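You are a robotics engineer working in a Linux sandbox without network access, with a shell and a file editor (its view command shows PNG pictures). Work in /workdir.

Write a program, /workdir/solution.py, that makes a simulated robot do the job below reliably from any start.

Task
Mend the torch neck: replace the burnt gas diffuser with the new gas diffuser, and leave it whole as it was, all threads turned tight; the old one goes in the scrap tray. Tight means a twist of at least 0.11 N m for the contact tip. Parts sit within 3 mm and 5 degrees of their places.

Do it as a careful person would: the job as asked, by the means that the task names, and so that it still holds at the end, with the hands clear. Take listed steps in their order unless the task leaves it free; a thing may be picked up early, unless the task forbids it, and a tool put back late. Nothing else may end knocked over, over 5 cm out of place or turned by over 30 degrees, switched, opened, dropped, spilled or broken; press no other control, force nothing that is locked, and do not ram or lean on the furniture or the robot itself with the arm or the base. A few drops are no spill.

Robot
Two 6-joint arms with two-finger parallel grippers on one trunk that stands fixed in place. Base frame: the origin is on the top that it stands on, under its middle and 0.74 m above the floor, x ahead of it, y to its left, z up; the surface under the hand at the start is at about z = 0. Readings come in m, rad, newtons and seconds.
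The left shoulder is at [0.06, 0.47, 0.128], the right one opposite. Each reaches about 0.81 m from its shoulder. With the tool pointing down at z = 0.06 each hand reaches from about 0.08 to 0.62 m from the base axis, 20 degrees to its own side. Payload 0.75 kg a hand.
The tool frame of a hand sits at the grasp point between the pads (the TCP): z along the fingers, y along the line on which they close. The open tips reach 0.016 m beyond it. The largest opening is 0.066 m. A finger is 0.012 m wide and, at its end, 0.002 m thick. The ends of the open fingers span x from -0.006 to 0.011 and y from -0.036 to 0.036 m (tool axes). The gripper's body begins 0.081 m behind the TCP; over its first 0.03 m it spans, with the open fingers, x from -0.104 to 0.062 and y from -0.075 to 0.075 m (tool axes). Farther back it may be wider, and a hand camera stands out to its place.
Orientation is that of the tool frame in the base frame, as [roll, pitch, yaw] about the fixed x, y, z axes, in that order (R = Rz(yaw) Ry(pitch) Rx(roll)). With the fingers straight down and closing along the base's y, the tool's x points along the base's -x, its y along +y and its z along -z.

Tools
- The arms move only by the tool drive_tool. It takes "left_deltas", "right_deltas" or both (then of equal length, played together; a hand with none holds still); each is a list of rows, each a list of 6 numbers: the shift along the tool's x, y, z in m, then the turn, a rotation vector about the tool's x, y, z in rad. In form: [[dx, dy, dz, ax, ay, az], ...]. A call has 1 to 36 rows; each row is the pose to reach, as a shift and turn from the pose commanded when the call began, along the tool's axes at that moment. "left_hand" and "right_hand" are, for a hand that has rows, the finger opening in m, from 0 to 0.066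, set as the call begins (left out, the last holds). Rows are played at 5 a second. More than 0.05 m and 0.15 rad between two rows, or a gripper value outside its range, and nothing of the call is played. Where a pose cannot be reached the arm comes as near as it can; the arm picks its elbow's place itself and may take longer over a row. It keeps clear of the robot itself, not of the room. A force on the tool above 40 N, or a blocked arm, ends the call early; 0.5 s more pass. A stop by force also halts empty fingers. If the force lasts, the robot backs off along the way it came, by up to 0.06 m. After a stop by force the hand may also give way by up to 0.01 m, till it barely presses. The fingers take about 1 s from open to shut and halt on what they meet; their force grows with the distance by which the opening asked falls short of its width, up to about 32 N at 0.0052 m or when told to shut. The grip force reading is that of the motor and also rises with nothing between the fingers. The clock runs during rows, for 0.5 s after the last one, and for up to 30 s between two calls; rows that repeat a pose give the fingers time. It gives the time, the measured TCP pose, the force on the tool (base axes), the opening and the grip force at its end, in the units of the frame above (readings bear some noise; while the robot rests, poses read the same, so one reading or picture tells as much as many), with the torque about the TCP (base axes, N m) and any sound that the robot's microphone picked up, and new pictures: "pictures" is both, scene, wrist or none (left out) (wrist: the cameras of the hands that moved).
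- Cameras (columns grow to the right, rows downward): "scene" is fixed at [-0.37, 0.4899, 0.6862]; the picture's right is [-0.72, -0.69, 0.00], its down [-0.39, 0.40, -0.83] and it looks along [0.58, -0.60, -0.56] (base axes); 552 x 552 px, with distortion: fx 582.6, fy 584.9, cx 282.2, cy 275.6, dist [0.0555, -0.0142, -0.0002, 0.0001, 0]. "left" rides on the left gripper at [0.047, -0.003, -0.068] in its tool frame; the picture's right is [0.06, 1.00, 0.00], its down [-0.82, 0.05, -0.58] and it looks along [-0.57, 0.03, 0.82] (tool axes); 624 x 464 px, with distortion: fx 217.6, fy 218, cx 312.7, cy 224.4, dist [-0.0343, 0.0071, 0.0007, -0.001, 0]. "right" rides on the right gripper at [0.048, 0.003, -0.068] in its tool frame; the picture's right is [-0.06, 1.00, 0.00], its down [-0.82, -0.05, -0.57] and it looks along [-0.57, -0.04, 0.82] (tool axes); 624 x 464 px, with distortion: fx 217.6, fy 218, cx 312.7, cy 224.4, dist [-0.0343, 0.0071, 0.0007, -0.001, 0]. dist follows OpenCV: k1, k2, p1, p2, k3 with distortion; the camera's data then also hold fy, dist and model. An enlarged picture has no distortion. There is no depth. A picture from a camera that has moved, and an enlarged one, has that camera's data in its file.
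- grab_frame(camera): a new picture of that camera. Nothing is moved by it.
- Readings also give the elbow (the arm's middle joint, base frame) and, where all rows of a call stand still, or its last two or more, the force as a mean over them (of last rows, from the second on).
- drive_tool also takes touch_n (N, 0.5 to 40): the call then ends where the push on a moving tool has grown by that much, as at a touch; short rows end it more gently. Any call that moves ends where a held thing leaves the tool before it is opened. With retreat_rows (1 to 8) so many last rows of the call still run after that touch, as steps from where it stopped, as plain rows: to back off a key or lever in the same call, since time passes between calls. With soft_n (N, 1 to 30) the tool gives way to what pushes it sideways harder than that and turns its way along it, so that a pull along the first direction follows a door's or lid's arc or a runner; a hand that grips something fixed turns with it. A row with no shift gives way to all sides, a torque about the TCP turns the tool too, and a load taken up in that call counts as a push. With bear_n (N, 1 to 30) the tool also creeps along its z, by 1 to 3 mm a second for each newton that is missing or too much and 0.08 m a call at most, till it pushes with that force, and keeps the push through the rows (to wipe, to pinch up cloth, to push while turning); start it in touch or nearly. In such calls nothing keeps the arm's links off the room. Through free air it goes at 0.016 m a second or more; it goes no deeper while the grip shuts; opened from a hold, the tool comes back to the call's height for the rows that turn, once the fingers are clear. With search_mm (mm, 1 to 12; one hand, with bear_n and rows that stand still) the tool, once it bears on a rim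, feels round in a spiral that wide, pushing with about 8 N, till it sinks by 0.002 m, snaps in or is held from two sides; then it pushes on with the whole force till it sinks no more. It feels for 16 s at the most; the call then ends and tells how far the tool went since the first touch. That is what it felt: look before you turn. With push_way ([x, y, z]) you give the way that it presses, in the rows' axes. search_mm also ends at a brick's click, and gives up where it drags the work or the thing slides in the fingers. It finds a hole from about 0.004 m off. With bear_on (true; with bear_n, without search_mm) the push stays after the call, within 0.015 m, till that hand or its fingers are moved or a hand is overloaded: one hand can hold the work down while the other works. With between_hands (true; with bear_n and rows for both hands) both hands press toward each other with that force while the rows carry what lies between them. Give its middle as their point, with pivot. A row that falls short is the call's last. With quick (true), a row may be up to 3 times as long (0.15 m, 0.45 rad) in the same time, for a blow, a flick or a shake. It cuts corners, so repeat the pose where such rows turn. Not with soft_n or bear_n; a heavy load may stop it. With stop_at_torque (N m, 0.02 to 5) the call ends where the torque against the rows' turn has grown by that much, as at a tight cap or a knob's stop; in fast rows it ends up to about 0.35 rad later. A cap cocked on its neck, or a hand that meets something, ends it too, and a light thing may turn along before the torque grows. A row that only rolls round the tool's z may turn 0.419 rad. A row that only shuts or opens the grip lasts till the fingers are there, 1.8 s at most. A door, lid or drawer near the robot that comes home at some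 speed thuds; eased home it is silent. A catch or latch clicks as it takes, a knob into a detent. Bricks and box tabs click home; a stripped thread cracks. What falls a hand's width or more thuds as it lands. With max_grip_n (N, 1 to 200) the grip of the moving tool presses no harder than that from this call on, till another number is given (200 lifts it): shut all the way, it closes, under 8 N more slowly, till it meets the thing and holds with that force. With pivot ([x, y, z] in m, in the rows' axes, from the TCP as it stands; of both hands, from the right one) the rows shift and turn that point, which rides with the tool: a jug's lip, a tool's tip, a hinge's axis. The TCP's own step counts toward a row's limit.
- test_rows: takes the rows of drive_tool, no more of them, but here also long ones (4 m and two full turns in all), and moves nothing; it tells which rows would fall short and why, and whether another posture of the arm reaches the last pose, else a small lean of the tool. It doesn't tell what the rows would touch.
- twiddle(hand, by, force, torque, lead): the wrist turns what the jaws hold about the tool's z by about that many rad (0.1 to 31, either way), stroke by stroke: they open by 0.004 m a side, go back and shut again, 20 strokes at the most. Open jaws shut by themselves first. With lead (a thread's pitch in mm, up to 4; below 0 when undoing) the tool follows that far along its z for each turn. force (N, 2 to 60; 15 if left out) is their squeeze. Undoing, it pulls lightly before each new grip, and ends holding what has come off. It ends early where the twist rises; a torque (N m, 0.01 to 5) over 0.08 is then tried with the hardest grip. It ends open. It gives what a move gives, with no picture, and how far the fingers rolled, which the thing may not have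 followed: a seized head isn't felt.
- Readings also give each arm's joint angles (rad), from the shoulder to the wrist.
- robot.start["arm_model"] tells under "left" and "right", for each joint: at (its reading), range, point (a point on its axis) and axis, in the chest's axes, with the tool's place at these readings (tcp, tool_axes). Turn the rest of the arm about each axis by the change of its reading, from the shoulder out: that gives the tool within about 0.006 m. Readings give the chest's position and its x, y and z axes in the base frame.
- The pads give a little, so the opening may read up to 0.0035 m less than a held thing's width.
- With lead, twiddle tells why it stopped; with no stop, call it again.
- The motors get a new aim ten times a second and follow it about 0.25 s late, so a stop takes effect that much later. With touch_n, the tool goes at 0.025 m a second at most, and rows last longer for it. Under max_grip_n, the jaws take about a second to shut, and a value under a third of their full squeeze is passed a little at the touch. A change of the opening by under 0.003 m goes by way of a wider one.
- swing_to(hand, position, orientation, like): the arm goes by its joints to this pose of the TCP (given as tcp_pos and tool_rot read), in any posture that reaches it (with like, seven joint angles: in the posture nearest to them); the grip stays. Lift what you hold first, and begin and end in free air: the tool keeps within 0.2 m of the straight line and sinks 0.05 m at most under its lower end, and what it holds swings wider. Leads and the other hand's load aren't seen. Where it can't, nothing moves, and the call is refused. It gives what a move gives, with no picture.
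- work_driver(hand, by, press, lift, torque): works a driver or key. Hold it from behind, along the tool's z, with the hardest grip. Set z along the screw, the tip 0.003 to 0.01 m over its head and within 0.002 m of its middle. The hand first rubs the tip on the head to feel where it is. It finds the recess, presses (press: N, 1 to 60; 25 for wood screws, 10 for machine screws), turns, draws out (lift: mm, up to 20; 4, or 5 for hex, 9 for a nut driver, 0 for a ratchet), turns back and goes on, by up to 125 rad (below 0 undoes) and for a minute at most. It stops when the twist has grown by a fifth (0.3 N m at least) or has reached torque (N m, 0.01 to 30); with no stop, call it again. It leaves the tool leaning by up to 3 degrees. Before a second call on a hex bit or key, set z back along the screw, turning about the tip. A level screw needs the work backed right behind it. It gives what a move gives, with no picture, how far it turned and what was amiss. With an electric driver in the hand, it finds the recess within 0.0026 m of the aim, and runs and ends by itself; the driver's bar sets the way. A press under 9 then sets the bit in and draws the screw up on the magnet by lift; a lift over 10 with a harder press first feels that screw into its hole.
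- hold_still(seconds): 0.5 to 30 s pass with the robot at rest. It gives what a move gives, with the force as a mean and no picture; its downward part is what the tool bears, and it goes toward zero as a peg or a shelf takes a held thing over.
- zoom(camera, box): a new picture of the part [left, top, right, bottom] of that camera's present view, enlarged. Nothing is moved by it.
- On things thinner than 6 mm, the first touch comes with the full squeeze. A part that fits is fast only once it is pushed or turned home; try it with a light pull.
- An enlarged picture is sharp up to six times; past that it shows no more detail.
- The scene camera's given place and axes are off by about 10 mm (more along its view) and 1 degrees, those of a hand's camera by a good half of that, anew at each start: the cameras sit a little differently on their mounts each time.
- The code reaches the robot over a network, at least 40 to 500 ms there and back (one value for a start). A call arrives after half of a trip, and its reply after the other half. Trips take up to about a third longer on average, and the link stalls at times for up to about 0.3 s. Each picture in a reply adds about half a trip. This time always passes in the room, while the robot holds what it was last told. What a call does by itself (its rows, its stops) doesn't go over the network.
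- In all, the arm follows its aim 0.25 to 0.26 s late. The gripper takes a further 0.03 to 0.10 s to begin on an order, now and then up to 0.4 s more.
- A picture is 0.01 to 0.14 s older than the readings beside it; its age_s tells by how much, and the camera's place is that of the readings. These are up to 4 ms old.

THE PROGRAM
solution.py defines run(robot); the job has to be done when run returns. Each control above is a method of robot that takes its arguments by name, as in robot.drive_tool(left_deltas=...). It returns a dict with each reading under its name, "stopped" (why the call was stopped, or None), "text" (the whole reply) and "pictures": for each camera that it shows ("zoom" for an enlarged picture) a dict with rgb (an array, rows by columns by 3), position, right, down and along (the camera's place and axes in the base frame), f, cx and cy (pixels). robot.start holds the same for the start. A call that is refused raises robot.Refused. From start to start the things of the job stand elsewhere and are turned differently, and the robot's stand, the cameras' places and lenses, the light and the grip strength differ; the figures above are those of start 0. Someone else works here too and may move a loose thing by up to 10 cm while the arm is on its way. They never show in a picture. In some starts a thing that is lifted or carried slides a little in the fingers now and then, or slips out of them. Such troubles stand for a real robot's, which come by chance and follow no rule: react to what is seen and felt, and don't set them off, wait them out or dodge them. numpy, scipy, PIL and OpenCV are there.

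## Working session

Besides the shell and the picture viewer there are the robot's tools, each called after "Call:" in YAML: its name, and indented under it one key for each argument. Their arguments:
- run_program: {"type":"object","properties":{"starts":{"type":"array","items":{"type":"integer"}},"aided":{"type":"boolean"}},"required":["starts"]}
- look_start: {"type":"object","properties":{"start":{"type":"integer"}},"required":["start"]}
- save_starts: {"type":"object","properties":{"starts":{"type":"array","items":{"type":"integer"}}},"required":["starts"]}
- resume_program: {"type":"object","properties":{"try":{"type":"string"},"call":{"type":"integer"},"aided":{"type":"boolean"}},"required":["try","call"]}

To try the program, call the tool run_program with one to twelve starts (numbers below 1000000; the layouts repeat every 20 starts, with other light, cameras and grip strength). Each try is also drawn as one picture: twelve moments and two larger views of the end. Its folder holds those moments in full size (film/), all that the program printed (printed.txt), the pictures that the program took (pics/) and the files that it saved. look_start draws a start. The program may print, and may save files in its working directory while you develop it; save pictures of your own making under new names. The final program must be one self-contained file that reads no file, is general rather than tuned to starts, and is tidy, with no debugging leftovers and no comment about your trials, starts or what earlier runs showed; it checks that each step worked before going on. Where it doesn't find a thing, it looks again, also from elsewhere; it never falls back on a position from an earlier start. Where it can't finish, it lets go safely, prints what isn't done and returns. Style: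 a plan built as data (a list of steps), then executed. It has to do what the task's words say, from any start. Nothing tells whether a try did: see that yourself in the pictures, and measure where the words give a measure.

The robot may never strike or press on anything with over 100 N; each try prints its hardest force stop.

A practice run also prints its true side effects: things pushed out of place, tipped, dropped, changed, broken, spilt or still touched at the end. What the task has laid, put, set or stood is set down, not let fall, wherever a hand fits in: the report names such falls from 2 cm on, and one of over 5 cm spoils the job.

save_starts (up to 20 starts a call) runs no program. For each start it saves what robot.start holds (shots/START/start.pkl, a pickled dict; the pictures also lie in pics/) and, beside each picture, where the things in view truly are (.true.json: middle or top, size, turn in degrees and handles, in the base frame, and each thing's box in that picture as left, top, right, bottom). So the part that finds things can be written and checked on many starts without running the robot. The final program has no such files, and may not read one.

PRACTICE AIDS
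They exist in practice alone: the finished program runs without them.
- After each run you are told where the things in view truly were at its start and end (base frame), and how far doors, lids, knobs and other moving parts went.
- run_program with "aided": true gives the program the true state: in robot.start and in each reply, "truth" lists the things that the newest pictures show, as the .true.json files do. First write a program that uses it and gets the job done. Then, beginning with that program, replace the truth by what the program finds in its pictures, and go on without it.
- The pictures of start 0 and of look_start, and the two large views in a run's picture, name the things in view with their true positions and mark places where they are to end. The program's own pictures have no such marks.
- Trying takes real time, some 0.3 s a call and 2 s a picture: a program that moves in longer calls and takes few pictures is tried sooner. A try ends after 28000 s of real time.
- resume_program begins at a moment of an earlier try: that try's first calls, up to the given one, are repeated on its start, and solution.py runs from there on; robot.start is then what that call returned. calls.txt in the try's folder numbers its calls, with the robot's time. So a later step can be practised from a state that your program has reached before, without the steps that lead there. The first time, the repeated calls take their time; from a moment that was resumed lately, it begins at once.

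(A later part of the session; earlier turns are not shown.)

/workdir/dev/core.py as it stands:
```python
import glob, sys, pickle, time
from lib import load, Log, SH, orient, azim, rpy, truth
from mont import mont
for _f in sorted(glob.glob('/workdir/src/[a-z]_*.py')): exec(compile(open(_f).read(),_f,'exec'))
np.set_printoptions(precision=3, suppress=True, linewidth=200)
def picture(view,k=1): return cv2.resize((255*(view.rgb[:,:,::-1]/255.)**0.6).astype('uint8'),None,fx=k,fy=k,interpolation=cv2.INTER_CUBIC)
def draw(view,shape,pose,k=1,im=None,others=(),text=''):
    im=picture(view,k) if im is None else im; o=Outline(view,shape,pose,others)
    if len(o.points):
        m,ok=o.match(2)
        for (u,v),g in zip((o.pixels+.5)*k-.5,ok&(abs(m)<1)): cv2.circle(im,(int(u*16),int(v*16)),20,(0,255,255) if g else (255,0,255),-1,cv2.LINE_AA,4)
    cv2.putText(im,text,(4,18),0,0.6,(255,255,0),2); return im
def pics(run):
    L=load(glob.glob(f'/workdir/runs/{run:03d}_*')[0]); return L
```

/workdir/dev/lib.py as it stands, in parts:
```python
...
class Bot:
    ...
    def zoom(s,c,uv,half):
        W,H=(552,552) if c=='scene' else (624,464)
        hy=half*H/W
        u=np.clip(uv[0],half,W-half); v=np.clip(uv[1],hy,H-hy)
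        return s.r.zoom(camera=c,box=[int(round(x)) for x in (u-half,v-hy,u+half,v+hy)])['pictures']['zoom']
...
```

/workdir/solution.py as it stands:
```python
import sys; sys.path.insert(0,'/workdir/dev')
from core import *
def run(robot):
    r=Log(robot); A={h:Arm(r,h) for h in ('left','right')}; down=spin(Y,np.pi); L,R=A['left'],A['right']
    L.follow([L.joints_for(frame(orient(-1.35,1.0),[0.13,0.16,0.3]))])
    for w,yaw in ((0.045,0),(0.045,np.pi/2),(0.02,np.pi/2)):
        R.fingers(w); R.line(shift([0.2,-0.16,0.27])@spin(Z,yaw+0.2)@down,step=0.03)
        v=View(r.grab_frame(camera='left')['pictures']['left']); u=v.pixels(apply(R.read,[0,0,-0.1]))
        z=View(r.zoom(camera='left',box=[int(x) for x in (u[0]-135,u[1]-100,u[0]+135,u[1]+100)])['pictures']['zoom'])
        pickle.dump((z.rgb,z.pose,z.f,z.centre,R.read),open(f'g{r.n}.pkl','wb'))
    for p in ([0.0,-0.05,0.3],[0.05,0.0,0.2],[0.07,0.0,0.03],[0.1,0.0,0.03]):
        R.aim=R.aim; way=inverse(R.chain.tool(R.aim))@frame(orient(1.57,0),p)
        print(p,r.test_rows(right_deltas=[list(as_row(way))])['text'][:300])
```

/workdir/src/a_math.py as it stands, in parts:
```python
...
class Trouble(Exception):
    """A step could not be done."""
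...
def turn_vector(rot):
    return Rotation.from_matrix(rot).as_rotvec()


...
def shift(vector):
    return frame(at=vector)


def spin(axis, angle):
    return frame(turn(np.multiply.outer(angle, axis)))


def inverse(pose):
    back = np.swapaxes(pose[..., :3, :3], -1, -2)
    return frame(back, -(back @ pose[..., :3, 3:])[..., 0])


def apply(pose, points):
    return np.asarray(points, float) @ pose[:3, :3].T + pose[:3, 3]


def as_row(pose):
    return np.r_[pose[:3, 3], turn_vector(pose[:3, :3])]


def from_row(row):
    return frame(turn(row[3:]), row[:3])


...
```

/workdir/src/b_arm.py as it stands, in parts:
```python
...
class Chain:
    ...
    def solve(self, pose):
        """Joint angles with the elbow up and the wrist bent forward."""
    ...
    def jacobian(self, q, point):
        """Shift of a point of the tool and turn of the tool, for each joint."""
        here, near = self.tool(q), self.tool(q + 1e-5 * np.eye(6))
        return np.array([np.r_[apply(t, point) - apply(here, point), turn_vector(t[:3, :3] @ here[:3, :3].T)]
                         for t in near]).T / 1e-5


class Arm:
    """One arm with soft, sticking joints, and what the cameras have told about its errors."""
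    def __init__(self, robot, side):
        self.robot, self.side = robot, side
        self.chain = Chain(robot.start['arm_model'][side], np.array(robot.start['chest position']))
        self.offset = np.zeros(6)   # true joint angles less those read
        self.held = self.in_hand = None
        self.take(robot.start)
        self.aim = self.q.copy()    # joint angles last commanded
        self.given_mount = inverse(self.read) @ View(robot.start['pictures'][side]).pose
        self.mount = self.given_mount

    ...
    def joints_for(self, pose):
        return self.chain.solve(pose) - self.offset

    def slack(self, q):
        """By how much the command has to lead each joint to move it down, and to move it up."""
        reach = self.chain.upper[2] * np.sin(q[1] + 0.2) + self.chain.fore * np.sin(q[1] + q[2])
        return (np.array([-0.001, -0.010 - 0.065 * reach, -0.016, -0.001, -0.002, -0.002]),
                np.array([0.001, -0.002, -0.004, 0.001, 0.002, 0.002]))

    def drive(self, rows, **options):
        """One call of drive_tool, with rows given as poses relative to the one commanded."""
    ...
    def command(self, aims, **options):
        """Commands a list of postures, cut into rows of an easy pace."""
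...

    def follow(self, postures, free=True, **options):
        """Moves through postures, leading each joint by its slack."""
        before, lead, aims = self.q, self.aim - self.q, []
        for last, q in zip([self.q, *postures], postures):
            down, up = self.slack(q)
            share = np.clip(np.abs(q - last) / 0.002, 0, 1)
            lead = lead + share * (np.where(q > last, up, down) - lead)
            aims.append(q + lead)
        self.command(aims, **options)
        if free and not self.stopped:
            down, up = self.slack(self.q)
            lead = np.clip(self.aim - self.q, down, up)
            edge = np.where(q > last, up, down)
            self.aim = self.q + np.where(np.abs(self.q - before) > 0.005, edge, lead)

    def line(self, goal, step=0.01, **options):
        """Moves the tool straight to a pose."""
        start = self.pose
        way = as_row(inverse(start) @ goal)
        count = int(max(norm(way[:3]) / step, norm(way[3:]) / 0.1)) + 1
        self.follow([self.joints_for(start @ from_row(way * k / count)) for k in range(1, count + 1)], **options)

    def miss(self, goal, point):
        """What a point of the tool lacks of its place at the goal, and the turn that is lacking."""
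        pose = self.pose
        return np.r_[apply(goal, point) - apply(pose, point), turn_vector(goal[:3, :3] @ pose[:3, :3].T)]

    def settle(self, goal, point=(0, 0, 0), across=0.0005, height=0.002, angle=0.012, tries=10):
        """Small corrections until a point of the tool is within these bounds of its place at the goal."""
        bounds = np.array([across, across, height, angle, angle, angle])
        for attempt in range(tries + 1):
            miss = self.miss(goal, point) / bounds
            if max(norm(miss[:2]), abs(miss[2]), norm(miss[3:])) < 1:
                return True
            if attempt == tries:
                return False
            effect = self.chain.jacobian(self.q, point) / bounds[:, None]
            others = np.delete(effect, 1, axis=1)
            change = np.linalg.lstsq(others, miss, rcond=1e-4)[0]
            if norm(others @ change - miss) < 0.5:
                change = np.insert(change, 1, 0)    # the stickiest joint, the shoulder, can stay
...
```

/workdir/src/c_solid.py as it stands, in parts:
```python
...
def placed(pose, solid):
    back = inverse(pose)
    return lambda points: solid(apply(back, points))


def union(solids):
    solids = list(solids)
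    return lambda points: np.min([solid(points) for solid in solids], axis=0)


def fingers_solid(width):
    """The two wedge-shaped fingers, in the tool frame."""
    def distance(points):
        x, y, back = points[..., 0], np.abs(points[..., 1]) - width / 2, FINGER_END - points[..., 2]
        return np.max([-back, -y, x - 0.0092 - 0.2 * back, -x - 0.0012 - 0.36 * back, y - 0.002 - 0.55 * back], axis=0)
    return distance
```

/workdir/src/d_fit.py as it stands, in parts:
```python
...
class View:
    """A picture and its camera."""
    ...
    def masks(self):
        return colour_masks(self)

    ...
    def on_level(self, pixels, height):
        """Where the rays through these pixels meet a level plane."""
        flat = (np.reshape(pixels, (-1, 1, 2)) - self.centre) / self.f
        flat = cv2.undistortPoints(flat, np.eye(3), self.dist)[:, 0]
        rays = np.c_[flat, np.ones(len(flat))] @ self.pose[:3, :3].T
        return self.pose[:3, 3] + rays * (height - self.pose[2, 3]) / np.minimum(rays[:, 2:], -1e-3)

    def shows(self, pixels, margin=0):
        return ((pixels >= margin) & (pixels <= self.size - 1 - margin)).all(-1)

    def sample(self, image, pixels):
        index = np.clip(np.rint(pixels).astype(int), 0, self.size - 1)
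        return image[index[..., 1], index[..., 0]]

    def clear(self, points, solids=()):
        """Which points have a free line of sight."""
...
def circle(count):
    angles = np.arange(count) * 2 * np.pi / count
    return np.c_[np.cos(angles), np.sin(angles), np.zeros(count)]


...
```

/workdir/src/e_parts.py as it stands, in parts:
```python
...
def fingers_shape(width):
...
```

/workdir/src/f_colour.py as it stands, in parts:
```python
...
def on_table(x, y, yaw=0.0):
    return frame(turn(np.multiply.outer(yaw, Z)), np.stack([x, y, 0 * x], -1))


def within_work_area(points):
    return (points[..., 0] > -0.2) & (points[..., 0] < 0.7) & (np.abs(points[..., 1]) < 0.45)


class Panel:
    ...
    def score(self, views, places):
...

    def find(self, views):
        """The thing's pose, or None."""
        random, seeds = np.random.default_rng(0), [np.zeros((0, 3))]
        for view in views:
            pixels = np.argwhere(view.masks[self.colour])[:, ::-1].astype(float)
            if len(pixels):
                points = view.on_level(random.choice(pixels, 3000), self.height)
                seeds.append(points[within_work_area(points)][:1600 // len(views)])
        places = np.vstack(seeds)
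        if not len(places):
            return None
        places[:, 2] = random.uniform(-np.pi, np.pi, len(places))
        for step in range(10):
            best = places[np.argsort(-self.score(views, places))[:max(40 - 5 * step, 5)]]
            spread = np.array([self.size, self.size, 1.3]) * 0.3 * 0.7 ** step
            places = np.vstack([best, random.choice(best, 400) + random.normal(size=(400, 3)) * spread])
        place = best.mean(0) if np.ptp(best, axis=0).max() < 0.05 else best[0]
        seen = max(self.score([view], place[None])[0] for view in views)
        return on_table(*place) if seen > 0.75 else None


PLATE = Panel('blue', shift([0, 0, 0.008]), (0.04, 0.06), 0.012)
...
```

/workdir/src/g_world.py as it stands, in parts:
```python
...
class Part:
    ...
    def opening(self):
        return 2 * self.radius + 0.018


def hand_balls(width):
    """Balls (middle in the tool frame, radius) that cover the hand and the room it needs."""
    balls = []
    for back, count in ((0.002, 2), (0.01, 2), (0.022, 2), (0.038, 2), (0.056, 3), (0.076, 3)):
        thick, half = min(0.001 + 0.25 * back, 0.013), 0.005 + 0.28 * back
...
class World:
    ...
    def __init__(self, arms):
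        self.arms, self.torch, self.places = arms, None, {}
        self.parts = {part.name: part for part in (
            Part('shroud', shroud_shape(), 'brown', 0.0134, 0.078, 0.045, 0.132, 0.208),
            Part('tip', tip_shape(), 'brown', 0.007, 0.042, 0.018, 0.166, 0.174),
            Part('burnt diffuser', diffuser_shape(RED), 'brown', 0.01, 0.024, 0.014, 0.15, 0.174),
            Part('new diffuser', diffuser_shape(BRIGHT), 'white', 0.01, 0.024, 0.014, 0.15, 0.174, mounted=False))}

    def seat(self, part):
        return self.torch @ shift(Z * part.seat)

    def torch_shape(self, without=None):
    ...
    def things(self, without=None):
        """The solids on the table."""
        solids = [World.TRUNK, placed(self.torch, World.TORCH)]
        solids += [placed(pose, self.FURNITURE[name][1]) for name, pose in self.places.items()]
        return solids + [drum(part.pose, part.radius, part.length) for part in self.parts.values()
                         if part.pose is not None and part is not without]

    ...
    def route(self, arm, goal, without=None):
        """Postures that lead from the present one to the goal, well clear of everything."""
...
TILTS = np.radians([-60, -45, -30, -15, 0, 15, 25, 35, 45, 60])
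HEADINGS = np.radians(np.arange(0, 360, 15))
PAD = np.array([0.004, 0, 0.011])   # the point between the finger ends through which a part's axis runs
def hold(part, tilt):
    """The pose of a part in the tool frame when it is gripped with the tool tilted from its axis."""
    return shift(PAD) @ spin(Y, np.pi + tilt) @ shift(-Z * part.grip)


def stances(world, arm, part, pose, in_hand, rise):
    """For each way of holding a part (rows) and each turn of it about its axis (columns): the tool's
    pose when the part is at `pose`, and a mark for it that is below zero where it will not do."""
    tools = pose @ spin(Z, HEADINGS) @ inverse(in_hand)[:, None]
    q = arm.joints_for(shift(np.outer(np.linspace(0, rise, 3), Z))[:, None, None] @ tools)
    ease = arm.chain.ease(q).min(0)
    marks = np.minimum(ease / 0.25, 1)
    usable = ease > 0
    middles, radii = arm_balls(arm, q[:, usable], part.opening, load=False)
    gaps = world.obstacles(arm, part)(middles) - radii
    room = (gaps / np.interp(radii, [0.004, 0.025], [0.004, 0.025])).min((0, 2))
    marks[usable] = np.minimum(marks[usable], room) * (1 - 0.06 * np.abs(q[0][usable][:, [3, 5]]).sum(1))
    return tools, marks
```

```bash
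cd /workdir; cat > src/h_eyes.py <<'E'


# ---------------------------------------------------------------- looking

class Eyes:
    """Keeps the world and the arms' poses up to date from the hand cameras."""
    FAR, NEAR = (0.006, 0.03), (0.002, 0.01)    # how far off (m, rad) an arm may be after a long or a short move

    def __init__(self, robot, world):
        self.robot, self.world = robot, world
        self.lenses = {arm: View(robot.start['pictures'][arm.side]) for arm in world.arms}
        self.overview = []

    def look(self, arm, at=None, radius=0.0):
        """A hand camera's whole view, or a view enlarged on a ball around a point."""
        if at is None:
            view = View(self.robot.grab_frame(camera=arm.side)['pictures'][arm.side])
        else:
            lens = self.lenses[arm]
            lens.pose = arm.pose @ arm.mount
            share = np.clip(lens.f[1] * radius / norm(at - lens.pose[:3, 3]) / lens.size[1], 1 / 12, 1 / 2)
            middle = np.clip(lens.pixels(at), share * lens.size, (1 - share) * lens.size)
            corners = [int(round(v)) for v in np.r_[middle - share * lens.size, middle + share * lens.size]]
            view = View(self.robot.zoom(camera=arm.side, box=corners)['pictures']['zoom'])
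        view.pose = arm.pose @ arm.mount @ inverse(arm.read @ arm.given_mount) @ view.pose
        view.screen = [placed(arm.pose, fingers_solid(arm.width))]
        return view

    def calibrate(self, arm):
        """Finds where the camera sits on the hand, from the finger ends."""
        views, shapes = [], []
        for width in (0.012, 0.05):
            arm.fingers(width)
            arm.mount = arm.given_mount
            view = self.look(arm, apply(arm.pose, [0.004, 0, FINGER_END]), 0.029)
            view.pose, view.screen = inverse(arm.pose) @ view.pose, []
            views.append(view)
            shapes.append(fingers_shape(arm.width))
        fit = Fit(views, shapes, np.eye(4), views[0].pose, [0.006] * 3 + [0.008] * 3)
        note('fingers', arm, fit) #dbg
        if fit.support < 0.5:
            raise Trouble(f'the {arm.side} camera does not show the fingers clearly')
        arm.mount = inverse(fit.pose) @ arm.given_mount

    def map_table(self, views):
        """Finds the torch and the things that stand about in views from above."""
        world, plate = self.world, PLATE.find(views)
        if plate is None:
            raise Trouble('the torch is not to be seen')
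        guesses = [plate @ spin(Z, yaw) @ shift(-0.055 * Y) for yaw in (0, np.pi)]
        spread = [0.013, 0.013, 0.006, 0.03, 0.03, 0.06]
        sightings = [view for view in views if PLATE.shown(view, plate)]
        fits = max(([Fit([view], world.torch_shape(), guess, guess @ shift(0.1 * Z), spread) for view in sightings]
                    for guess in guesses), key=lambda row: sum(fit.support for fit in row))
        for fit in fits: note('torch', None, fit) #dbg
        fits = [fit for fit in fits if fit.support > 0.45]
        if not fits:
            raise Trouble('the torch is not to be made out')
        top = np.mean([apply(fit.pose, 0.17 * Z) for fit in fits], axis=0)
        across = np.mean([fit.pose[:3, 0] for fit in fits], axis=0)
        world.torch = on_table(top[0], top[1], np.arctan2(across[1], across[0]))
        for fit in fits:
            fit.views[0].pose = world.torch @ inverse(fit.pose) @ fit.views[0].pose
        for part in world.parts.values():
            if part.mounted:
                part.pose = world.seat(part)
        places = {name: panel.find(views) for name, (panel, _) in world.FURNITURE.items()}
        world.places = {name: pose for name, pose in places.items() if pose is not None}
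        self.overview = views

    def fix(self, arm, doubt, close=None):
        """Corrects the arm's pose by the torch. Gives the close view, which is centred on that height."""
        world, views = self.world, []
        if doubt == self.FAR:
            views.append(self.look(arm))
        views.append(self.look(arm, apply(world.torch, Z * (close or 0.165)), 0.03 if close else 0.055))
        load = [arm.held.shape.at(arm.pose @ arm.in_hand).solid] if arm.held else []
        fit = Fit(views, world.torch_shape(), world.torch, arm.pose, np.repeat(doubt, 3), load)
        note('fix', arm, fit) #dbg
        if fit.support < 0.3:
            raise Trouble(f'the {arm.side} camera does not show the torch clearly')
        correction = world.torch @ inverse(fit.pose)
        arm.correct(correction)
        views[-1].pose = correction @ views[-1].pose
        return views[-1]

    def check_grip(self, arm):
        """Measures how the part sits in the fingers."""
        part, pose = arm.held, arm.pose @ arm.in_hand
        view = self.look(arm, apply(pose, Z * part.length / 2), 0.6 * part.length + 0.008)
        fit = Fit([view], part.shape, pose, arm.pose @ shift(PAD), [0.002, 0.0004, 0.002, 0.012, 0.06, 0.012])
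        note('grip', arm, fit) #dbg
        if fit.support < 0.25:
            raise Trouble(f'the {part.name} is not to be seen in the fingers')
        arm.in_hand = inverse(arm.pose) @ fit.pose

    def spots(self, view, part):
        """Places on the table where a view shows a spot of the part's colour and size."""
        _, _, stats, middles = cv2.connectedComponentsWithStats(view.masks[part.colour].astype('u1'))
        if len(middles) < 2:
            return []
        places = view.on_level(middles[1:], part.radius)
        depth = (places - view.pose[:3, 3]) @ view.pose[:3, 2]
        share = stats[1:, cv2.CC_STAT_AREA] * depth ** 2 / (view.f[0] ** 2 * 2 * part.radius * part.length)
        keep = within_work_area(places) & (share > 0.15) & (share < 4)
        places, share = places[keep], share[keep]
        keep = view.clear(places, self.world.things(part)[2:]) if len(places) else []
        return list(places[keep][np.argsort(np.abs(np.log(share[keep])))][:4])

    def sight(self, arm, part, guess, doubt):
        """Looks closely at a part on the table; tells whether it is there, and notes its pose."""
        middle = apply(guess, Z * part.length / 2)
        view = self.look(arm, middle, 0.5 * part.length + 0.008 + 2.5 * doubt[0])
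        fit = Fit([view], part.shape, guess, shift(middle), np.repeat(doubt, 3) * [1, 1, 1, 1, 1, 0],
                  self.world.things(part)[1:2])
        note('sight ' + part.name, arm, fit) #dbg
        if fit.support < 0.45:
            return False
        found = apply(fit.pose, Z * part.length / 2)
        part.pose = shift((found - middle) * [1, 1, 0]) @ guess
        if norm(found - view.pose[:3, 3]) < 0.2:
            arm.correct(part.pose @ inverse(fit.pose))
        return True

    def spot(self, arm, part, view=None):
        """Looks for a part in all that a hand's camera shows."""
        for place in self.spots(view or self.look(arm), part):
            if self.sight(arm, part, on_table(place[0], place[1]), self.FAR):
                return True
        return False

    def bare(self, views, places, radius):
        """Which places the views show as bare table, out to that radius."""
        disc = np.vstack([circle(16) * radius * k / 3 for k in range(4)])
        shares = []
        for view in views:
            pixels = view.pixels(places[:, None] + disc)
            shares.append((view.sample(view.masks['table'], pixels) & view.shows(pixels)).mean(1))
        return np.max(shares, axis=0) > 0.96
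E
python - <<'E'
s=open('/workdir/src/f_colour.py').read()
s=s.replace("""    def find(self, views):""","""    def shown(self, view, pose):
        return self.score([view], np.array([[pose[0, 3], pose[1, 3], np.arctan2(pose[1, 0], pose[0, 0])]]))[0] > 0

    def find(self, views):""")
open('/workdir/src/f_colour.py','w').write(s)
s=open('/workdir/src/b_arm.py').read()
s=s.replace("""    def slack(self, q):""","""    def correct(self, motion):
        self.offset = self.chain.solve(motion @ self.pose) - self.q

    def slack(self, q):""")
a=s.index("    def follow(self"); 
s=s[:a]+'''    def follow(self, postures, free=True, **options):
        """Moves through postures, leading each joint by its slack."""
        before, lead, aims = self.q, self.aim - self.q, []
        for last, q in zip([self.q, *postures], postures):
            down, up = self.slack(q)
            share = np.clip(np.abs(q - last) / 0.002, 0, 1)
            lead = lead + share * (np.where(q > last, up, down) - lead)
            aims.append(q + lead)
        self.command(aims, **options)
        note_move(self, before, q, last) #dbg
        if free and not self.stopped:
            self.learn_lead(before, q > last)

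    def learn_lead(self, before, rising):
        """After a move in free air, a joint that has moved trails its command by just its slack."""
        down, up = self.slack(self.q)
        self.aim = self.q + np.where(np.abs(self.q - before) > 0.003, np.where(rising, up, down),
                                     np.clip(self.aim - self.q, down, up))

    def line(self, goal, step=0.01, **options):
        """Moves the tool straight to a pose."""
        start = self.pose
        way = as_row(inverse(start) @ goal)
        count = int(max(norm(way[:3]) / step, norm(way[3:]) / 0.1)) + 1
        self.follow([self.joints_for(start @ from_row(way * k / count)) for k in range(1, count + 1)], **options)

    def miss(self, goal, point):
        """What a point of the tool lacks of its place at the goal, and the turn that is lacking."""
        pose = self.pose
        return np.r_[apply(goal, point) - apply(pose, point), turn_vector(goal[:3, :3] @ pose[:3, :3].T)]

    def settle(self, goal, point=(0, 0, 0), across=0.0006, height=0.002, angle=0.012, tries=6):
        """Small corrections until a point of the tool is within these bounds of its place at the goal."""
        bounds = np.array([across, across, height, angle, angle, angle])
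        for _ in range(tries):
            miss = self.miss(goal, point) / bounds
            if max(norm(miss[:2]), abs(miss[2]), norm(miss[3:])) < 1:
                return
            effect = self.chain.jacobian(self.q, point) / bounds[:, None]
            others = np.delete(effect, 1, axis=1)
            change = np.linalg.lstsq(others, miss, rcond=1e-4)[0]
            if norm(others @ change - miss) < 0.5:
                change = np.insert(change, 1, 0)    # the stickiest joint, the shoulder, can stay
            else:
                change = np.linalg.lstsq(effect, miss, rcond=1e-4)[0]
            self.follow([self.q + change * (0.9 if norm(miss) > 3 else 0.6)])

    def lower(self, goal, point, step=0.003, push=0.004):
        """Feels its way down to a pose in short steps. Where it stalls, it leads by up to `push` more.
        Gives the height that is still lacking."""
        lead = step
        while True:
            before, lacking = self.q, -self.miss(goal, point)[2]
            if lacking < 0.0007:
                return lacking
            asked = min(lead, lacking + lead - step)
            target = self.joints_for(shift(Z * (lacking - asked)) @ goal)
            self.follow([target], free=False)
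            sunk = lacking + self.miss(goal, point)[2]
            if self.stopped or (sunk < 0.0007 and lead >= step + push):
                return lacking - sunk
            if sunk > 0.6 * asked:
                self.learn_lead(before, target > before)
            lead = step if sunk > 0.6 * asked else min(lead + 0.002, step + push)

    def relax(self):
        """Stops pushing on whatever the hand touches."""
        self.command([self.q + np.mean(self.slack(self.q), axis=0)])

    def fingers(self, width, **options):
        self.drive([np.eye(4)], width=width, **options)
'''
open('/workdir/src/b_arm.py','w').write(s)
E
cat runs/010_start1/solution.py | head -70; cat runs/011_start1/solution.py | head -50
```

```text
import sys; sys.path.insert(0,'/workdir/dev')
from ctl0 import *
def run(robot):
    T=np.array([0.24,-0.06,0.0]); b=X(robot,T); h='right'
    p=b.frame('left')
    def side(z=0.185,half=52): return b.zoom('left',project(p,T+Z*z)[0],half)
    def roll(a,dz=0,**kw):
        n=int(np.ceil(abs(a)/0.3)); r=b.upd(b.r.drive_tool(right_deltas=[[0,0,dz*(i+1)/n,0,0,a*(i+1)/n] for i in range(n)],**kw)); b.show(h,'roll'); return r
    b.grip(h,0.024); b.show(h)
    roll(2*np.pi/3)
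    for i in range(9):
        b.grip(h,0.0); b.show(h,'shut')
        roll(-4*np.pi/3,-0.0007)
        b.rel(h,Z*0.008,hold=1); b.show(h,'pull'); z=b.pose(h)[0][2]
        r=b.r.zoom(camera='left',box=[260,150,364,228]); print(truth(r,'contact tip'))
        b.rel(h,-Z*0.008); b.show(h,'back')
        b.grip(h,0.024); b.show(h,'open')
        roll(4*np.pi/3)
import sys; sys.path.insert(0,'/workdir/dev')
from ctl0 import *
def run(robot):
    T=np.array([0.24,-0.06,0.0]); b=X(robot,T); h='right'
    def roll(a,dz=0,**kw):
        n=int(np.ceil(abs(a)/0.3)); r=b.upd(b.r.drive_tool(right_deltas=[[0,0,dz*(i+1)/n,0,0,a*(i+1)/n] for i in range(n)],**kw)); b.show(h,'roll'); return r
    b.zoom(h,(312,200),70)
    for i in range(7):
        roll(-0.598,-0.0001); r=b.r.zoom(camera='right',box=[242,148,382,252]); print(truth(r,'contact tip'))
    b.r.zoom(camera='left',box=[260,150,364,228])
```

```bash
cd /workdir/dev; python - <<'E'
import pickle,numpy as np
TT=pickle.load(open('truths.pkl','rb'))
print(TT[1].keys())
for i,T in TT.items():
    print(i,[(k[:9],np.round(T[k]['centre'],3).tolist()[:2],T[k]['yaw']) for k in T if k in('contact tip','gas shroud','gas diffuser','torch neck','scrap tray','leaflet')])
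print(TT[1])
E
cat ../runs/010_start1/calls.txt | head -5; cat ../runs/010_start1/printed.txt | tail -20 | cut -c1-220
```

```text
dict_keys(['gas diffuser', 'gas shroud', 'clipboard', 'tip block', 'scrap tray', 'leaflet', 'contact tip'])
0 [('gas diffu', [0.087, 0.031], 157.0), ('contact t', [0.19, -0.06], -90.0), ('gas shrou', [0.19, -0.06], -90.0), ('leaflet', [0.368, -0.056], -95.0), ('scrap tra', [0.14, 0.156], -63.0)]
1 [('gas diffu', [0.17, -0.079], -43.0), ('gas shrou', [0.24, -0.06], -90.0), ('scrap tra', [0.164, 0.15], -83.0), ('leaflet', [0.535, -0.04], -82.0), ('contact t', [0.24, -0.06], -90.0)]
2 [('gas diffu', [0.118, -0.215], 131.0), ('contact t', [0.29, -0.01], -90.0), ('gas shrou', [0.29, -0.01], -90.0), ('scrap tra', [0.254, 0.243], -106.0), ('leaflet', [0.544, -0.068], -88.0)]
3 [('gas diffu', [0.195, -0.118], -118.0), ('contact t', [0.24, -0.06], -90.0), ('gas shrou', [0.24, -0.06], -90.0), ('leaflet', [0.427, -0.129], -89.0), ('scrap tra', [0.234, 0.196], -97.0)]
4 [('gas diffu', [0.167, -0.071], 136.0), ('gas shrou', [0.19, 0.04], -90.0), ('scrap tra', [0.074, 0.166], -130.0), ('leaflet', [0.482, -0.041], -93.0), ('contact t', [0.19, 0.04], -90.0)]
5 [('gas diffu', [0.019, -0.242], -170.0), ('gas shrou', [0.09, -0.06], -90.0), ('leaflet', [0.326, 0.033], -104.0), ('scrap tra', [0.052, 0.17], -98.0), ('contact t', [0.09, -0.06], -90.0)]
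6 [('gas diffu', [0.185, -0.097], -70.0), ('gas shrou', [0.19, -0.01], -90.0), ('leaflet', [0.417, -0.001], -103.0), ('scrap tra', [0.089, 0.209], -59.0), ('contact t', [0.19, -0.01], -90.0)]
7 [('gas diffu', [0.301, 0.107], -116.0), ('gas shrou', [0.24, 0.04], -90.0), ('scrap tra', [0.148, 0.288], -101.0), ('leaflet', [0.469, 0.087], -78.0), ('contact t', [0.24, 0.04], -90.0)]
8 [('gas diffu', [0.12, -0.065], -33.0), ('gas shrou', [0.14, -0.01], -90.0), ('leaflet', [0.379, 0.101], -90.0), ('scrap tra', [0.08, 0.194], -86.0), ('contact t', [0.14, -0.01], -90.0)]
9 [('gas diffu', [0.199, -0.113], 75.0), ('contact t', [0.34, -0.06], -90.0), ('gas shrou', [0.34, -0.06], -90.0), ('leaflet', [0.552, 0.006], -73.0), ('scrap tra', [0.294, 0.186], -73.0)]
10 [('gas diffu', [0.151, -0.056], 128.0), ('contact t', [0.24, -0.06], -90.0), ('gas shrou', [0.24, -0.06], -90.0), ('leaflet', [0.519, -0.108], -86.0), ('scrap tra', [0.233, 0.162], -70.0)]
11 [('gas diffu', [0.234, -0.116], 88.0), ('contact t', [0.24, -0.06], -90.0), ('gas shrou', [0.24, -0.06], -90.0), ('leaflet', [0.455, 0.042], -73.0), ('scrap tra', [0.154, 0.193], -86.0)]
12 [('gas diffu', [0.308, 0.083], -104.0), ('contact t', [0.24, -0.06], -90.0), ('gas shrou', [0.24, -0.06], -90.0), ('scrap tra', [0.112, 0.162], -112.0), ('leaflet', [0.562, 0.042], -86.0)]
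13 [('gas diffu', [0.125, -0.163], 126.0), ('gas shrou', [0.09, -0.01], -90.0), ('leaflet', [0.365, 0.009], -83.0), ('scrap tra', [0.085, 0.235], -77.0), ('contact t', [0.09, -0.01], -90.0)]
14 [('gas diffu', [0.154, -0.02], -147.0), ('contact t', [0.24, 0.04], -90.0), ('gas shrou', [0.24, 0.04], -90.0), ('scrap tra', [0.187, 0.29], -52.0), ('leaflet', [0.51, 0.142], -79.0)]
15 [('gas diffu', [0.187, -0.093], -108.0), ('contact t', [0.24, -0.06], -90.0), ('gas shrou', [0.24, -0.06], -90.0), ('scrap tra', [0.231, 0.16], -120.0), ('leaflet', [0.447, 0.066], -85.0)]
16 [('gas diffu', [0.036, -0.102], 131.0), ('contact t', [0.14, -0.06], -90.0), ('gas shrou', [0.14, -0.06], -90.0), ('leaflet', [0.423, -0.022], -97.0), ('scrap tra', [0.074, 0.194], -84.0)]
17 [('gas diffu', [0.163, -0.088], -88.0), ('contact t', [0.24, 0.04], -90.0), ('gas shrou', [0.24, 0.04], -90.0), ('leaflet', [0.48, 0.093], -106.0), ('scrap tra', [0.107, 0.151], -123.0)]
18 [('gas diffu', [0.089, -0.117], -34.0), ('contact t', [0.14, -0.06], -90.0), ('gas shrou', [0.14, -0.06], -90.0), ('leaflet', [0.408, -0.048], -106.0), ('scrap tra', [0.036, 0.158], -83.0)]
19 [('gas diffu', [0.208, -0.043], -83.0), ('gas shrou', [0.34, -0.06], -90.0), ('scrap tra', [0.206, 0.084], -115.0), ('leaflet', [0.526, 0.022], -99.0), ('contact t', [0.34, -0.06], -90.0)]
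{'gas diffuser': {'name': 'gas diffuser', 'centre': [0.17, -0.079, 0.012], 'size': [0.02, 0.02, 0.024], 'yaw': -43.0, 'tilt': 0, 'foot_top_z': [0.0, 0.024]}, 'gas shroud': {'name': 'gas shroud', 'centre': [0.24, -0.06, 0.171], 'size': [0.027, 0.027, 0.078], 'yaw': -90.0, 'tilt': 0, 'foot_top_z': [0.132, 0.21]}, 'clipboard': {'name': 'clipboard', 'centre': [0.52, -0.5, 0.009], 'size': [0.228, 0.32, 0.018], 'yaw': -86.0, 'tilt': 0, 'foot_top_z': [0.0, 0.018]}, 'tip block': {'name': 'tip block', 'centre': [0.124, -0.232, 0.01], 'size': [0.09, 0.05, 0.02], 'yaw': -55.0, 'tilt': 0, 'foot_top_z': [0.0, 0.02]}, 'scrap tray': {'name': 'scrap tray', 'centre': [0.164, 0.15, 0.015], 'size': [0.13, 0.1, 0.03], 'yaw': -83.0, 'tilt': 0, 'foot_top_z': [0.0, 0.03]}, 'leaflet': {'name': 'leaflet', 'centre': [0.535, -0.04, 0.133], 'size': [0.42, 0.193, 0.265], 'yaw': -82.0, 'tilt': 0, 'foot_top_z': [0.0, 0.265]}, 'contact tip': {'name': 'contact tip', 'centre': [0.24, -0.06, 0.187], 'size': [0.016, 0.014, 0.042], 'yaw': -90.0, 'tilt': 0, 'foot_top_z': [0.166, 0.208]}}
1 4.2 s drive_tool
2 5.3 s drive_tool
3 5.5 s grab_frame
4 5.8 s zoom
5 7.3 s drive_tool
roll right t 222.4 p [0.2408, -0.0607, 0.1968] rot [-3.136, 0.007, 0.497] F [-0.6, -0.6, -0.2] M [-0.09, -0.05, -0.04] w 0.0128 26.5 q [1.152, 0.309, 0.0, 1.26, 0.007, 1.574, -2.489] stop None
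pull right t 223.5 p [0.2407, -0.0605, 0.2038] rot [-3.135, 0.007, 0.504] F [-3.4, -7.6, -8.9] M [0.19, -0.19, 0.0] w 0.0128 26.7 q [1.152, 0.309, 0.0, 1.237, 0.009, 1.597, -2.494] stop None
{'name': 'contact tip', 'centre': [0.239, -0.06, 0.2], 'size': [0.016, 0.014, 0.042], 'yaw': 149.0, 'tilt': 1, 'foot_top_z': [0.179, 0.221]}
back right t 224.7 p [0.241, -0.0595, 0.2003] rot [-3.131, 0.002, 0.504] F [5.3, 13.1, 5.6] M [-0.28, 0.06, -0.04] w 0.0128 27.1 q [1.152, 0.309, 0.0, 1.25, 0.009, 1.58, -2.496] stop None
open right t 225.9 p [0.2406, -0.0593, 0.2] rot [-3.129, 0.004, 0.504] F [5.0, 11.9, 5.2] M [-0.3, 0.01, -0.01] w 0.0238 0.1 q [1.152, 0.307, 0.0, 1.251, 0.012, 1.576, -2.496] stop None
roll right t 229.4 p [0.2399, -0.0589, 0.199] rot [3.137, -0.011, 2.608] F [6.7, 11.2, 5.1] M [-0.24, 0.16, 0.0] w 0.0238 0.1 q [1.154, 0.307, 0.0, 1.255, 0.01, 1.573, 1.688] stop None
shut right t 230.9 p [0.2382, -0.0606, 0.1988] rot [-3.136, -0.011, 2.602] F [0.1, 0.8, 0.0] M [-0.1, 0.18, 0.04] w 0.0128 26.5 q [1.155, 0.307, 0.0, 1.257, 0.01, 1.583, 1.693] stop None
roll right t 234.2 p [0.2554, -0.066, 0.2012] rot [-3.124, -0.019, -0.37] F [4.8, 9.2, 5.2] M [0.28, -0.05, -0.01] w 0.0 21.3 q [1.127, 0.298, 0.0, 1.26, -0.017, 1.564, -1.646] stop stopped in row 13 (right hand): the he
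pull right t 235.3 p [0.254, -0.0701, 0.2033] rot [3.138, -0.019, -0.387] F [-3.6, -8.8, -8.2] M [0.24, -0.16, -0.07] w 0.0 21.0 q [1.127, 0.298, 0.0, 1.253, -0.019, 1.593, -1.627] stop None
{'name': 'contact tip', 'centre': [0.24, -0.06, 0.192], 'size': [0.016, 0.014, 0.042], 'yaw': 156.0, 'tilt': 0, 'foot_top_z': [0.171, 0.213]}
back right t 236.4 p [0.255, -0.0679, 0.2013] rot [-3.133, -0.02, -0.387] F [4.7, 10.4, 6.8] M [-0.26, 0.03, -0.03] w 0.0 20.6 q [1.127, 0.298, 0.0, 1.26, -0.019, 1.574, -1.627] stop None
open right t 238.8 p [0.255, -0.0678, 0.2012] rot [-3.133, -0.02, -0.387] F [-1.8, -3.7, -1.5] M [0.18, -0.17, -0.01] w 0.024 0.2 q [1.127, 0.298, 0.0, 1.26, -0.019, 1.573, -1.627] stop None
roll right t 242.2 p [0.2472, -0.0682, 0.2011] rot [-3.141, 0.005, 1.733] F [-7.2, -6.1, 0.2] M [-0.39, 0.11, 0.14] w 0.0254 4.2 q [1.136, 0.295, 0.0, 1.265, -0.003, 1.585, 2.545] stop None
shut right t 243.5 p [0.2411, -0.0673, 0.2012] rot [-3.129, 0.009, 1.737] F [-16.8, -19.6, -1.3] M [0.31, 0.0, 0.11] w 0.0128 26.9 q [1.147, 0.295, 0.0, 1.265, 0.005, 1.593, 2.552] stop None
roll right t 247.0 p [0.2351, -0.0596, 0.202] rot [-3.136, 0.021, -0.367] F [-9.5, 6.2, 3.5] M [0.4, 0.23, -0.05] w 0.0128 26.5 q [1.157, 0.3, 0.0, 1.255, 0.021, 1.583, -1.618] stop None
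pull right t 248.1 p [0.253, -0.068, 0.2074] rot [-3.14, -0.016, -0.389] F [-7.5, -13.2, -9.3] M [0.29, -0.03, -0.03] w 0.0128 26.9 q [1.131, 0.3, 0.0, 1.237, -0.016, 1.6, -1.623] stop None
{'name': 'contact tip', 'centre': [0.259, -0.068, 0.198], 'size': [0.016, 0.014, 0.042], 'yaw': 159.0, 'tilt': 2, 'foot_top_z': [0.176, 0.219]}
back right t 249.2 p [0.2539, -0.0666, 0.2043] rot [-3.131, -0.016, -0.389] F [2.4, 8.9, 7.0] M [-0.23, 0.2, -0.02] w 0.0128 27.3 q [1.129, 0.3, 0.0, 1.248, -0.016, 1.583, -1.623] stop None
open right t 251.4 p [0.2539, -0.0666, 0.204] rot [-3.132, -0.016, -0.389] F [-1.6, -3.6, -2.8] M [0.23, -0.2, 0.02] w 0.0238 0.1 q [1.129, 0.3, 0.0, 1.25, -0.016, 1.581, -1.623] stop None
roll right t 254.9 p [0.2537, -0.0664, 0.2025] rot [3.124, 0.0, 1.721] F [1.0, 4.6, 1.8] M [0.1, 0.03, 0.05] w 0.0238 0.0 q [1.129, 0.3, 0.0, 1.253, -0.014, 1.578, 2.55] stop None
```

```bash
cd /workdir; cat > src/i_skills.py <<'E'


# ---------------------------------------------------------------- skills

ENTRY = 0.174       # height of a part's foot where the tight fit on the torch begins
PITCH = 0.00125     # of the tip's thread
DOWN = spin(Y, np.pi)
UPRIGHT_HOLD = DOWN @ shift(-0.028 * Z)     # the tip on the wrist's roll axis


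def above(pose, height):
    return shift(Z * height) @ pose


class Job:
    def __init__(self, robot):
        self.arms = [Arm(robot, side) for side in ('left', 'right')]
        self.world = World(self.arms)
        self.eyes = Eyes(robot, self.world)
        self.tip_arm = None

    # ---- moving about

    def travel(self, arm, pose, without=None):
        arm.follow(list(self.world.route(arm, arm.joints_for(pose), without)))
        self.check_hold(arm)
        if arm.stopped:
            raise Trouble(f'the {arm.side} arm was stopped on its way: {arm.stopped}')

    def rest(self, *arms):
        for arm in arms:
            pose = shift([0.23, 0.41 * arm.sign, 0.14]) @ spin(Z, -0.33 * arm.sign) @ DOWN
            if norm(arm.pose[:3, 3] - pose[:3, 3]) > 0.04:
                self.travel(arm, pose)

    def other(self, arm):
        return self.arms[arm is self.arms[0]]

    def holder(self, part):
        return next((arm for arm in self.arms if arm.held is part), None)

    def check_hold(self, arm):
        part = arm.held
        if part and arm.width < 2 * part.radius - 0.005:
            arm.held = None
            raise Trouble(f'the {part.name} has slipped out of the fingers')

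    # ---- finding things

    def survey(self):
        views = []
        for x in (0.26, 0.08):
            for arm in self.arms:
                arm.line(shift([x, 0.14 * arm.sign, 0.335]) @ DOWN, step=0.03)
            for arm in self.arms:
                if arm.mount is arm.given_mount:
                    self.eyes.calibrate(arm)
                views.append(self.eyes.look(arm))
        self.eyes.map_table(views)
        new = self.world.parts['new diffuser']
        for arm, view in zip(self.arms, views[2:]):
            arm.correct(view.pose @ inverse(arm.pose @ arm.mount))
            if new.pose is None:
                self.eyes.spot(arm, new, view)
        self.rest(*self.arms)

    def search(self, part):
        """Looks for a part from one look-out after another."""
        for x, y in ((0.26, 0.14), (0.1, 0.14), (0.26, 0.03), (0.14, 0.27), (0.36, 0.25)):
            for arm in sorted(self.arms, key=lambda arm: arm.held is not None):
                self.rest(self.other(arm))
                self.travel(arm, shift([x, y * arm.sign, 0.32]) @ DOWN)
                if self.eyes.spot(arm, part):
                    return
        raise Trouble(f'the {part.name} is not to be found')

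    # ---- choosing grasps and places

    def best_grasp(self, arm, part, target=None, pose=None):
        """The mark, the tool's pose and the hold for picking a part up, if it then has to go to a target."""
        holds = np.array([hold(part, tilt) for tilt in TILTS])
        tools, marks = stances(self.world, arm, part, part.pose if pose is None else pose, holds)
        if target is not None:
            marks = np.minimum(marks, stances(self.world, arm, part, target, holds)[1].max(1, keepdims=True)) + 0.1 * marks
        marks = marks * np.interp(np.degrees(TILTS), [-60, -15, 0, 25, 45, 60], [0.3, 0.6, 0.8, 1, 1, 0.8])[:, None]
        best = np.unravel_index(marks.argmax(), marks.shape)
        return marks[best], tools[best], holds[best[0]]

    def free_place(self, part, arms):
        """A bare place on the table, out of the way, that suits these arms."""
        places = np.array([(x, y, 0) for x in np.arange(0.06, 0.42, 0.03) for y in np.arange(-0.3, 0.31, 0.03)])
        room = union(self.world.things(part))(places + 0.02 * Z)
        keep = (room > 0.045) & self.eyes.bare(self.eyes.overview, places, 0.03)
        best = (0, None)
        for place, gap in zip(places[keep], room[keep]):
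            mark = np.interp(gap, [0, 0.1], [0.3, 1]) * np.interp(abs(place[1]), [0, 0.18, 0.3], [0.8, 1, 0.9])
            for arm in arms:
                if mark > best[0]:
                    ways = [arm.in_hand] if arm.held is part else [hold(part, tilt) for tilt in np.radians([25, 35, 45])]
                    mark *= max(stances(self.world, arm, part, shift(place), np.array(ways))[1].max(), 0)
            best = max(best, (mark, shift(place)), key=lambda entry: entry[0])
        if best[1] is None:
            raise Trouble(f'no room to stand the {part.name}')
        return best[1]

    def heading(self, arm, pose):
        """The best turn about its own axis for the held part at that pose."""
        marks = stances(self.world, arm, arm.held, pose, arm.in_hand[None])[1][0]
        if marks.max() <= 0:
            raise Trouble(f'the {arm.side} arm cannot get the {arm.held.name} there')
        return spin(Z, HEADINGS[marks.argmax()])

    # ---- picking up and setting down

    def close_on(self, arm, part, in_hand):
        arm.fingers(0.0)
        if abs(arm.width - 2 * part.radius + 0.001) > 0.0035:
            arm.fingers(part.opening)
            arm.line(above(arm.pose, part.rise))
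            raise Trouble(f'the fingers did not close on the {part.name}')
        arm.held, arm.in_hand, part.pose = part, in_hand, None

    def pick(self, arm, part, target=None):
        """Takes a part from the table or off the torch."""
        self.rest(self.other(arm))
        mark, tool, in_hand = self.best_grasp(arm, part, target)
        if mark <= 0:
            raise Trouble(f'the {arm.side} arm cannot get at the {part.name}')
        grasp = inverse(part.pose) @ tool
        arm.fingers(part.opening)
        self.travel(arm, above(tool, part.rise))
        for height, doubt in ((0.012, Eyes.FAR), (0.0, Eyes.NEAR)):
            if part.mounted:
                self.eyes.fix(arm, doubt)
            elif not self.eyes.sight(arm, part, part.pose, doubt):
                part.pose = None
                self.eyes.spot(arm, part)
                arm.line(above(tool, part.rise + 0.01))
                raise Trouble(f'the {part.name} is not where it was')
            arm.settle(above(part.pose @ grasp, (arm.pose - part.pose @ grasp)[2, 3]), PAD, across=0.002, height=0.005, angle=0.03)
            arm.line(above(part.pose @ grasp, height))
        arm.settle(part.pose @ grasp, PAD, across=0.0012, angle=0.02)
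        tool, mounted = part.pose @ grasp, part.mounted
        self.close_on(arm, part, inverse(arm.pose) @ part.pose)
        part.mounted = False
        arm.line(above(tool, part.rise), step=0.005)
        self.check_hold(arm)
        self.eyes.check_grip(arm)

    def release(self, arm, pose):
        part = arm.held
        arm.relax()
        arm.fingers(part.opening)
        arm.held, part.pose = None, pose

    def set_down(self, arm, place):
        """Stands the held part on the table or in the tray."""
        part = arm.held
        place = place @ self.heading(arm, place)
        self.travel(arm, above(place @ inverse(arm.in_hand), 0.04))
        self.eyes.check_grip(arm)
        tool = place @ inverse(arm.in_hand)
        arm.line(above(tool, 0.018))
        if arm.lower(above(tool, -0.02), arm.in_hand[:3, 3], push=0.002) < 0.001:
            arm.line(above(tool, 0.04))
            raise Trouble(f'there is nothing under the {part.name}')
        self.check_hold(arm)
        arm.correct(shift(Z * (place - arm.pose @ arm.in_hand)[2, 3]))
        self.release(arm, shift((arm.pose @ arm.in_hand - place)[:3, 3]) @ place)
        arm.line(above(arm.pose, part.rise))
        if not self.eyes.sight(arm, part, part.pose, Eyes.NEAR):
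            part.pose = None
            raise Trouble(f'the {part.name} does not stand')

    # ---- putting parts on the torch

    def insert(self, arm, heading, depth):
        """Lowers the held part on the torch until its foot is at that height."""
        part, eyes = arm.held, self.eyes
        at = lambda height: self.world.torch @ shift(Z * height) @ heading @ inverse(arm.in_hand)
        self.travel(arm, at(part.mouth + 0.025))
        eyes.check_grip(arm)
        eyes.fix(arm, Eyes.FAR)
        arm.settle(at(part.mouth + 0.02), arm.in_hand[:3, 3], across=0.0012, height=0.006)
        for attempt in range(6):
            arm.line(at(ENTRY + 0.008), step=0.005)
            eyes.check_grip(arm)
            eyes.fix(arm, Eyes.NEAR, ENTRY)
            arm.lower(at(depth - 0.004), arm.in_hand[:3, 3])
            self.check_hold(arm)
            eyes.check_grip(arm)
            eyes.fix(arm, Eyes.NEAR, depth + 0.005)
            foot = (inverse(self.world.torch) @ arm.pose @ arm.in_hand)[:3, 3]
            print('   foot', foot * 1e3) #dbg
            if foot[2] < depth + 0.0015:
                return
        arm.line(at(part.mouth + 0.025))
        raise Trouble(f'the {part.name} does not go on')

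    def put_on(self, arm):
        part, seat = arm.held, self.world.seat(arm.held)
        self.insert(arm, self.heading(arm, seat), part.seat)
        self.release(arm, seat)
        part.mounted = True
        arm.line(above(arm.pose, part.rise))

    # ---- the thread

    def stroke_range(self, arm):
        """The ease, and the turns of the tip on its seat at both ends of the longest wrist stroke that has room."""
        yaws = np.arange(6) * np.pi / 3
        tip = self.world.parts['tip']
        q = arm.joints_for(self.world.seat(tip) @ tip.turned @ spin(Z, yaws) @ inverse(UPRIGHT_HOLD))
        best = (-np.inf, 0, 0)
        for first, yaw in zip(q, yaws):
            for stroke in np.array([2, 3, 4]) * np.pi / 3:
                sweep = first + np.outer(np.linspace(0, stroke, 20), np.eye(6)[5])
                ease = min(arm.chain.ease(sweep).min(), self.world.room(arm, sweep, 0.025, tip, False, 0.03).min() * 10)
                best = max(best, (min(ease, 0.25) * stroke + 0.01 * ease, yaw, stroke))
        return best

    def roll(self, arm, angle, rise=0.0, pace=0.3, **options):
        """Turns the wrist; a positive angle screws in."""
        shares = np.linspace(0, 1, int(abs(angle) / pace) + 2)[1:]
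        for first in range(0, len(shares), 35):
            done = shares[first - 1] if first else 0
            arm.drive([shift(-Z * rise * share) @ spin(Z, angle * share) for share in shares[first:first + 35] - done], **options)
            if arm.stopped:
                return
E
python - <<'E'
s=open('/workdir/src/b_arm.py').read()
s=s.replace("""        self.robot, self.side = robot, side
""","""        self.robot, self.side, self.sign = robot, side, 1 if side == 'left' else -1
""")
open('/workdir/src/b_arm.py','w').write(s)
s=open('/workdir/src/g_world.py').read()
s=s.replace("""        return 2 * self.radius + 0.018
""","""        return 2 * self.radius + 0.018

    @property
    def rise(self):
        \"\"\"How far a hand goes straight up to be clear, with the part or of it.\"\"\"
        return max(self.mouth - self.seat + 0.02 if self.mounted else 0, self.length - self.grip + 0.025, 0.04)
""")
s=s.replace("def stances(world, arm, part, pose, in_hand, rise):","def stances(world, arm, part, pose, in_hand):").replace("np.linspace(0, rise, 3)","np.linspace(0, part.rise, 3)")
open('/workdir/src/g_world.py','w').write(s)
E
```

```text
(no output)
```

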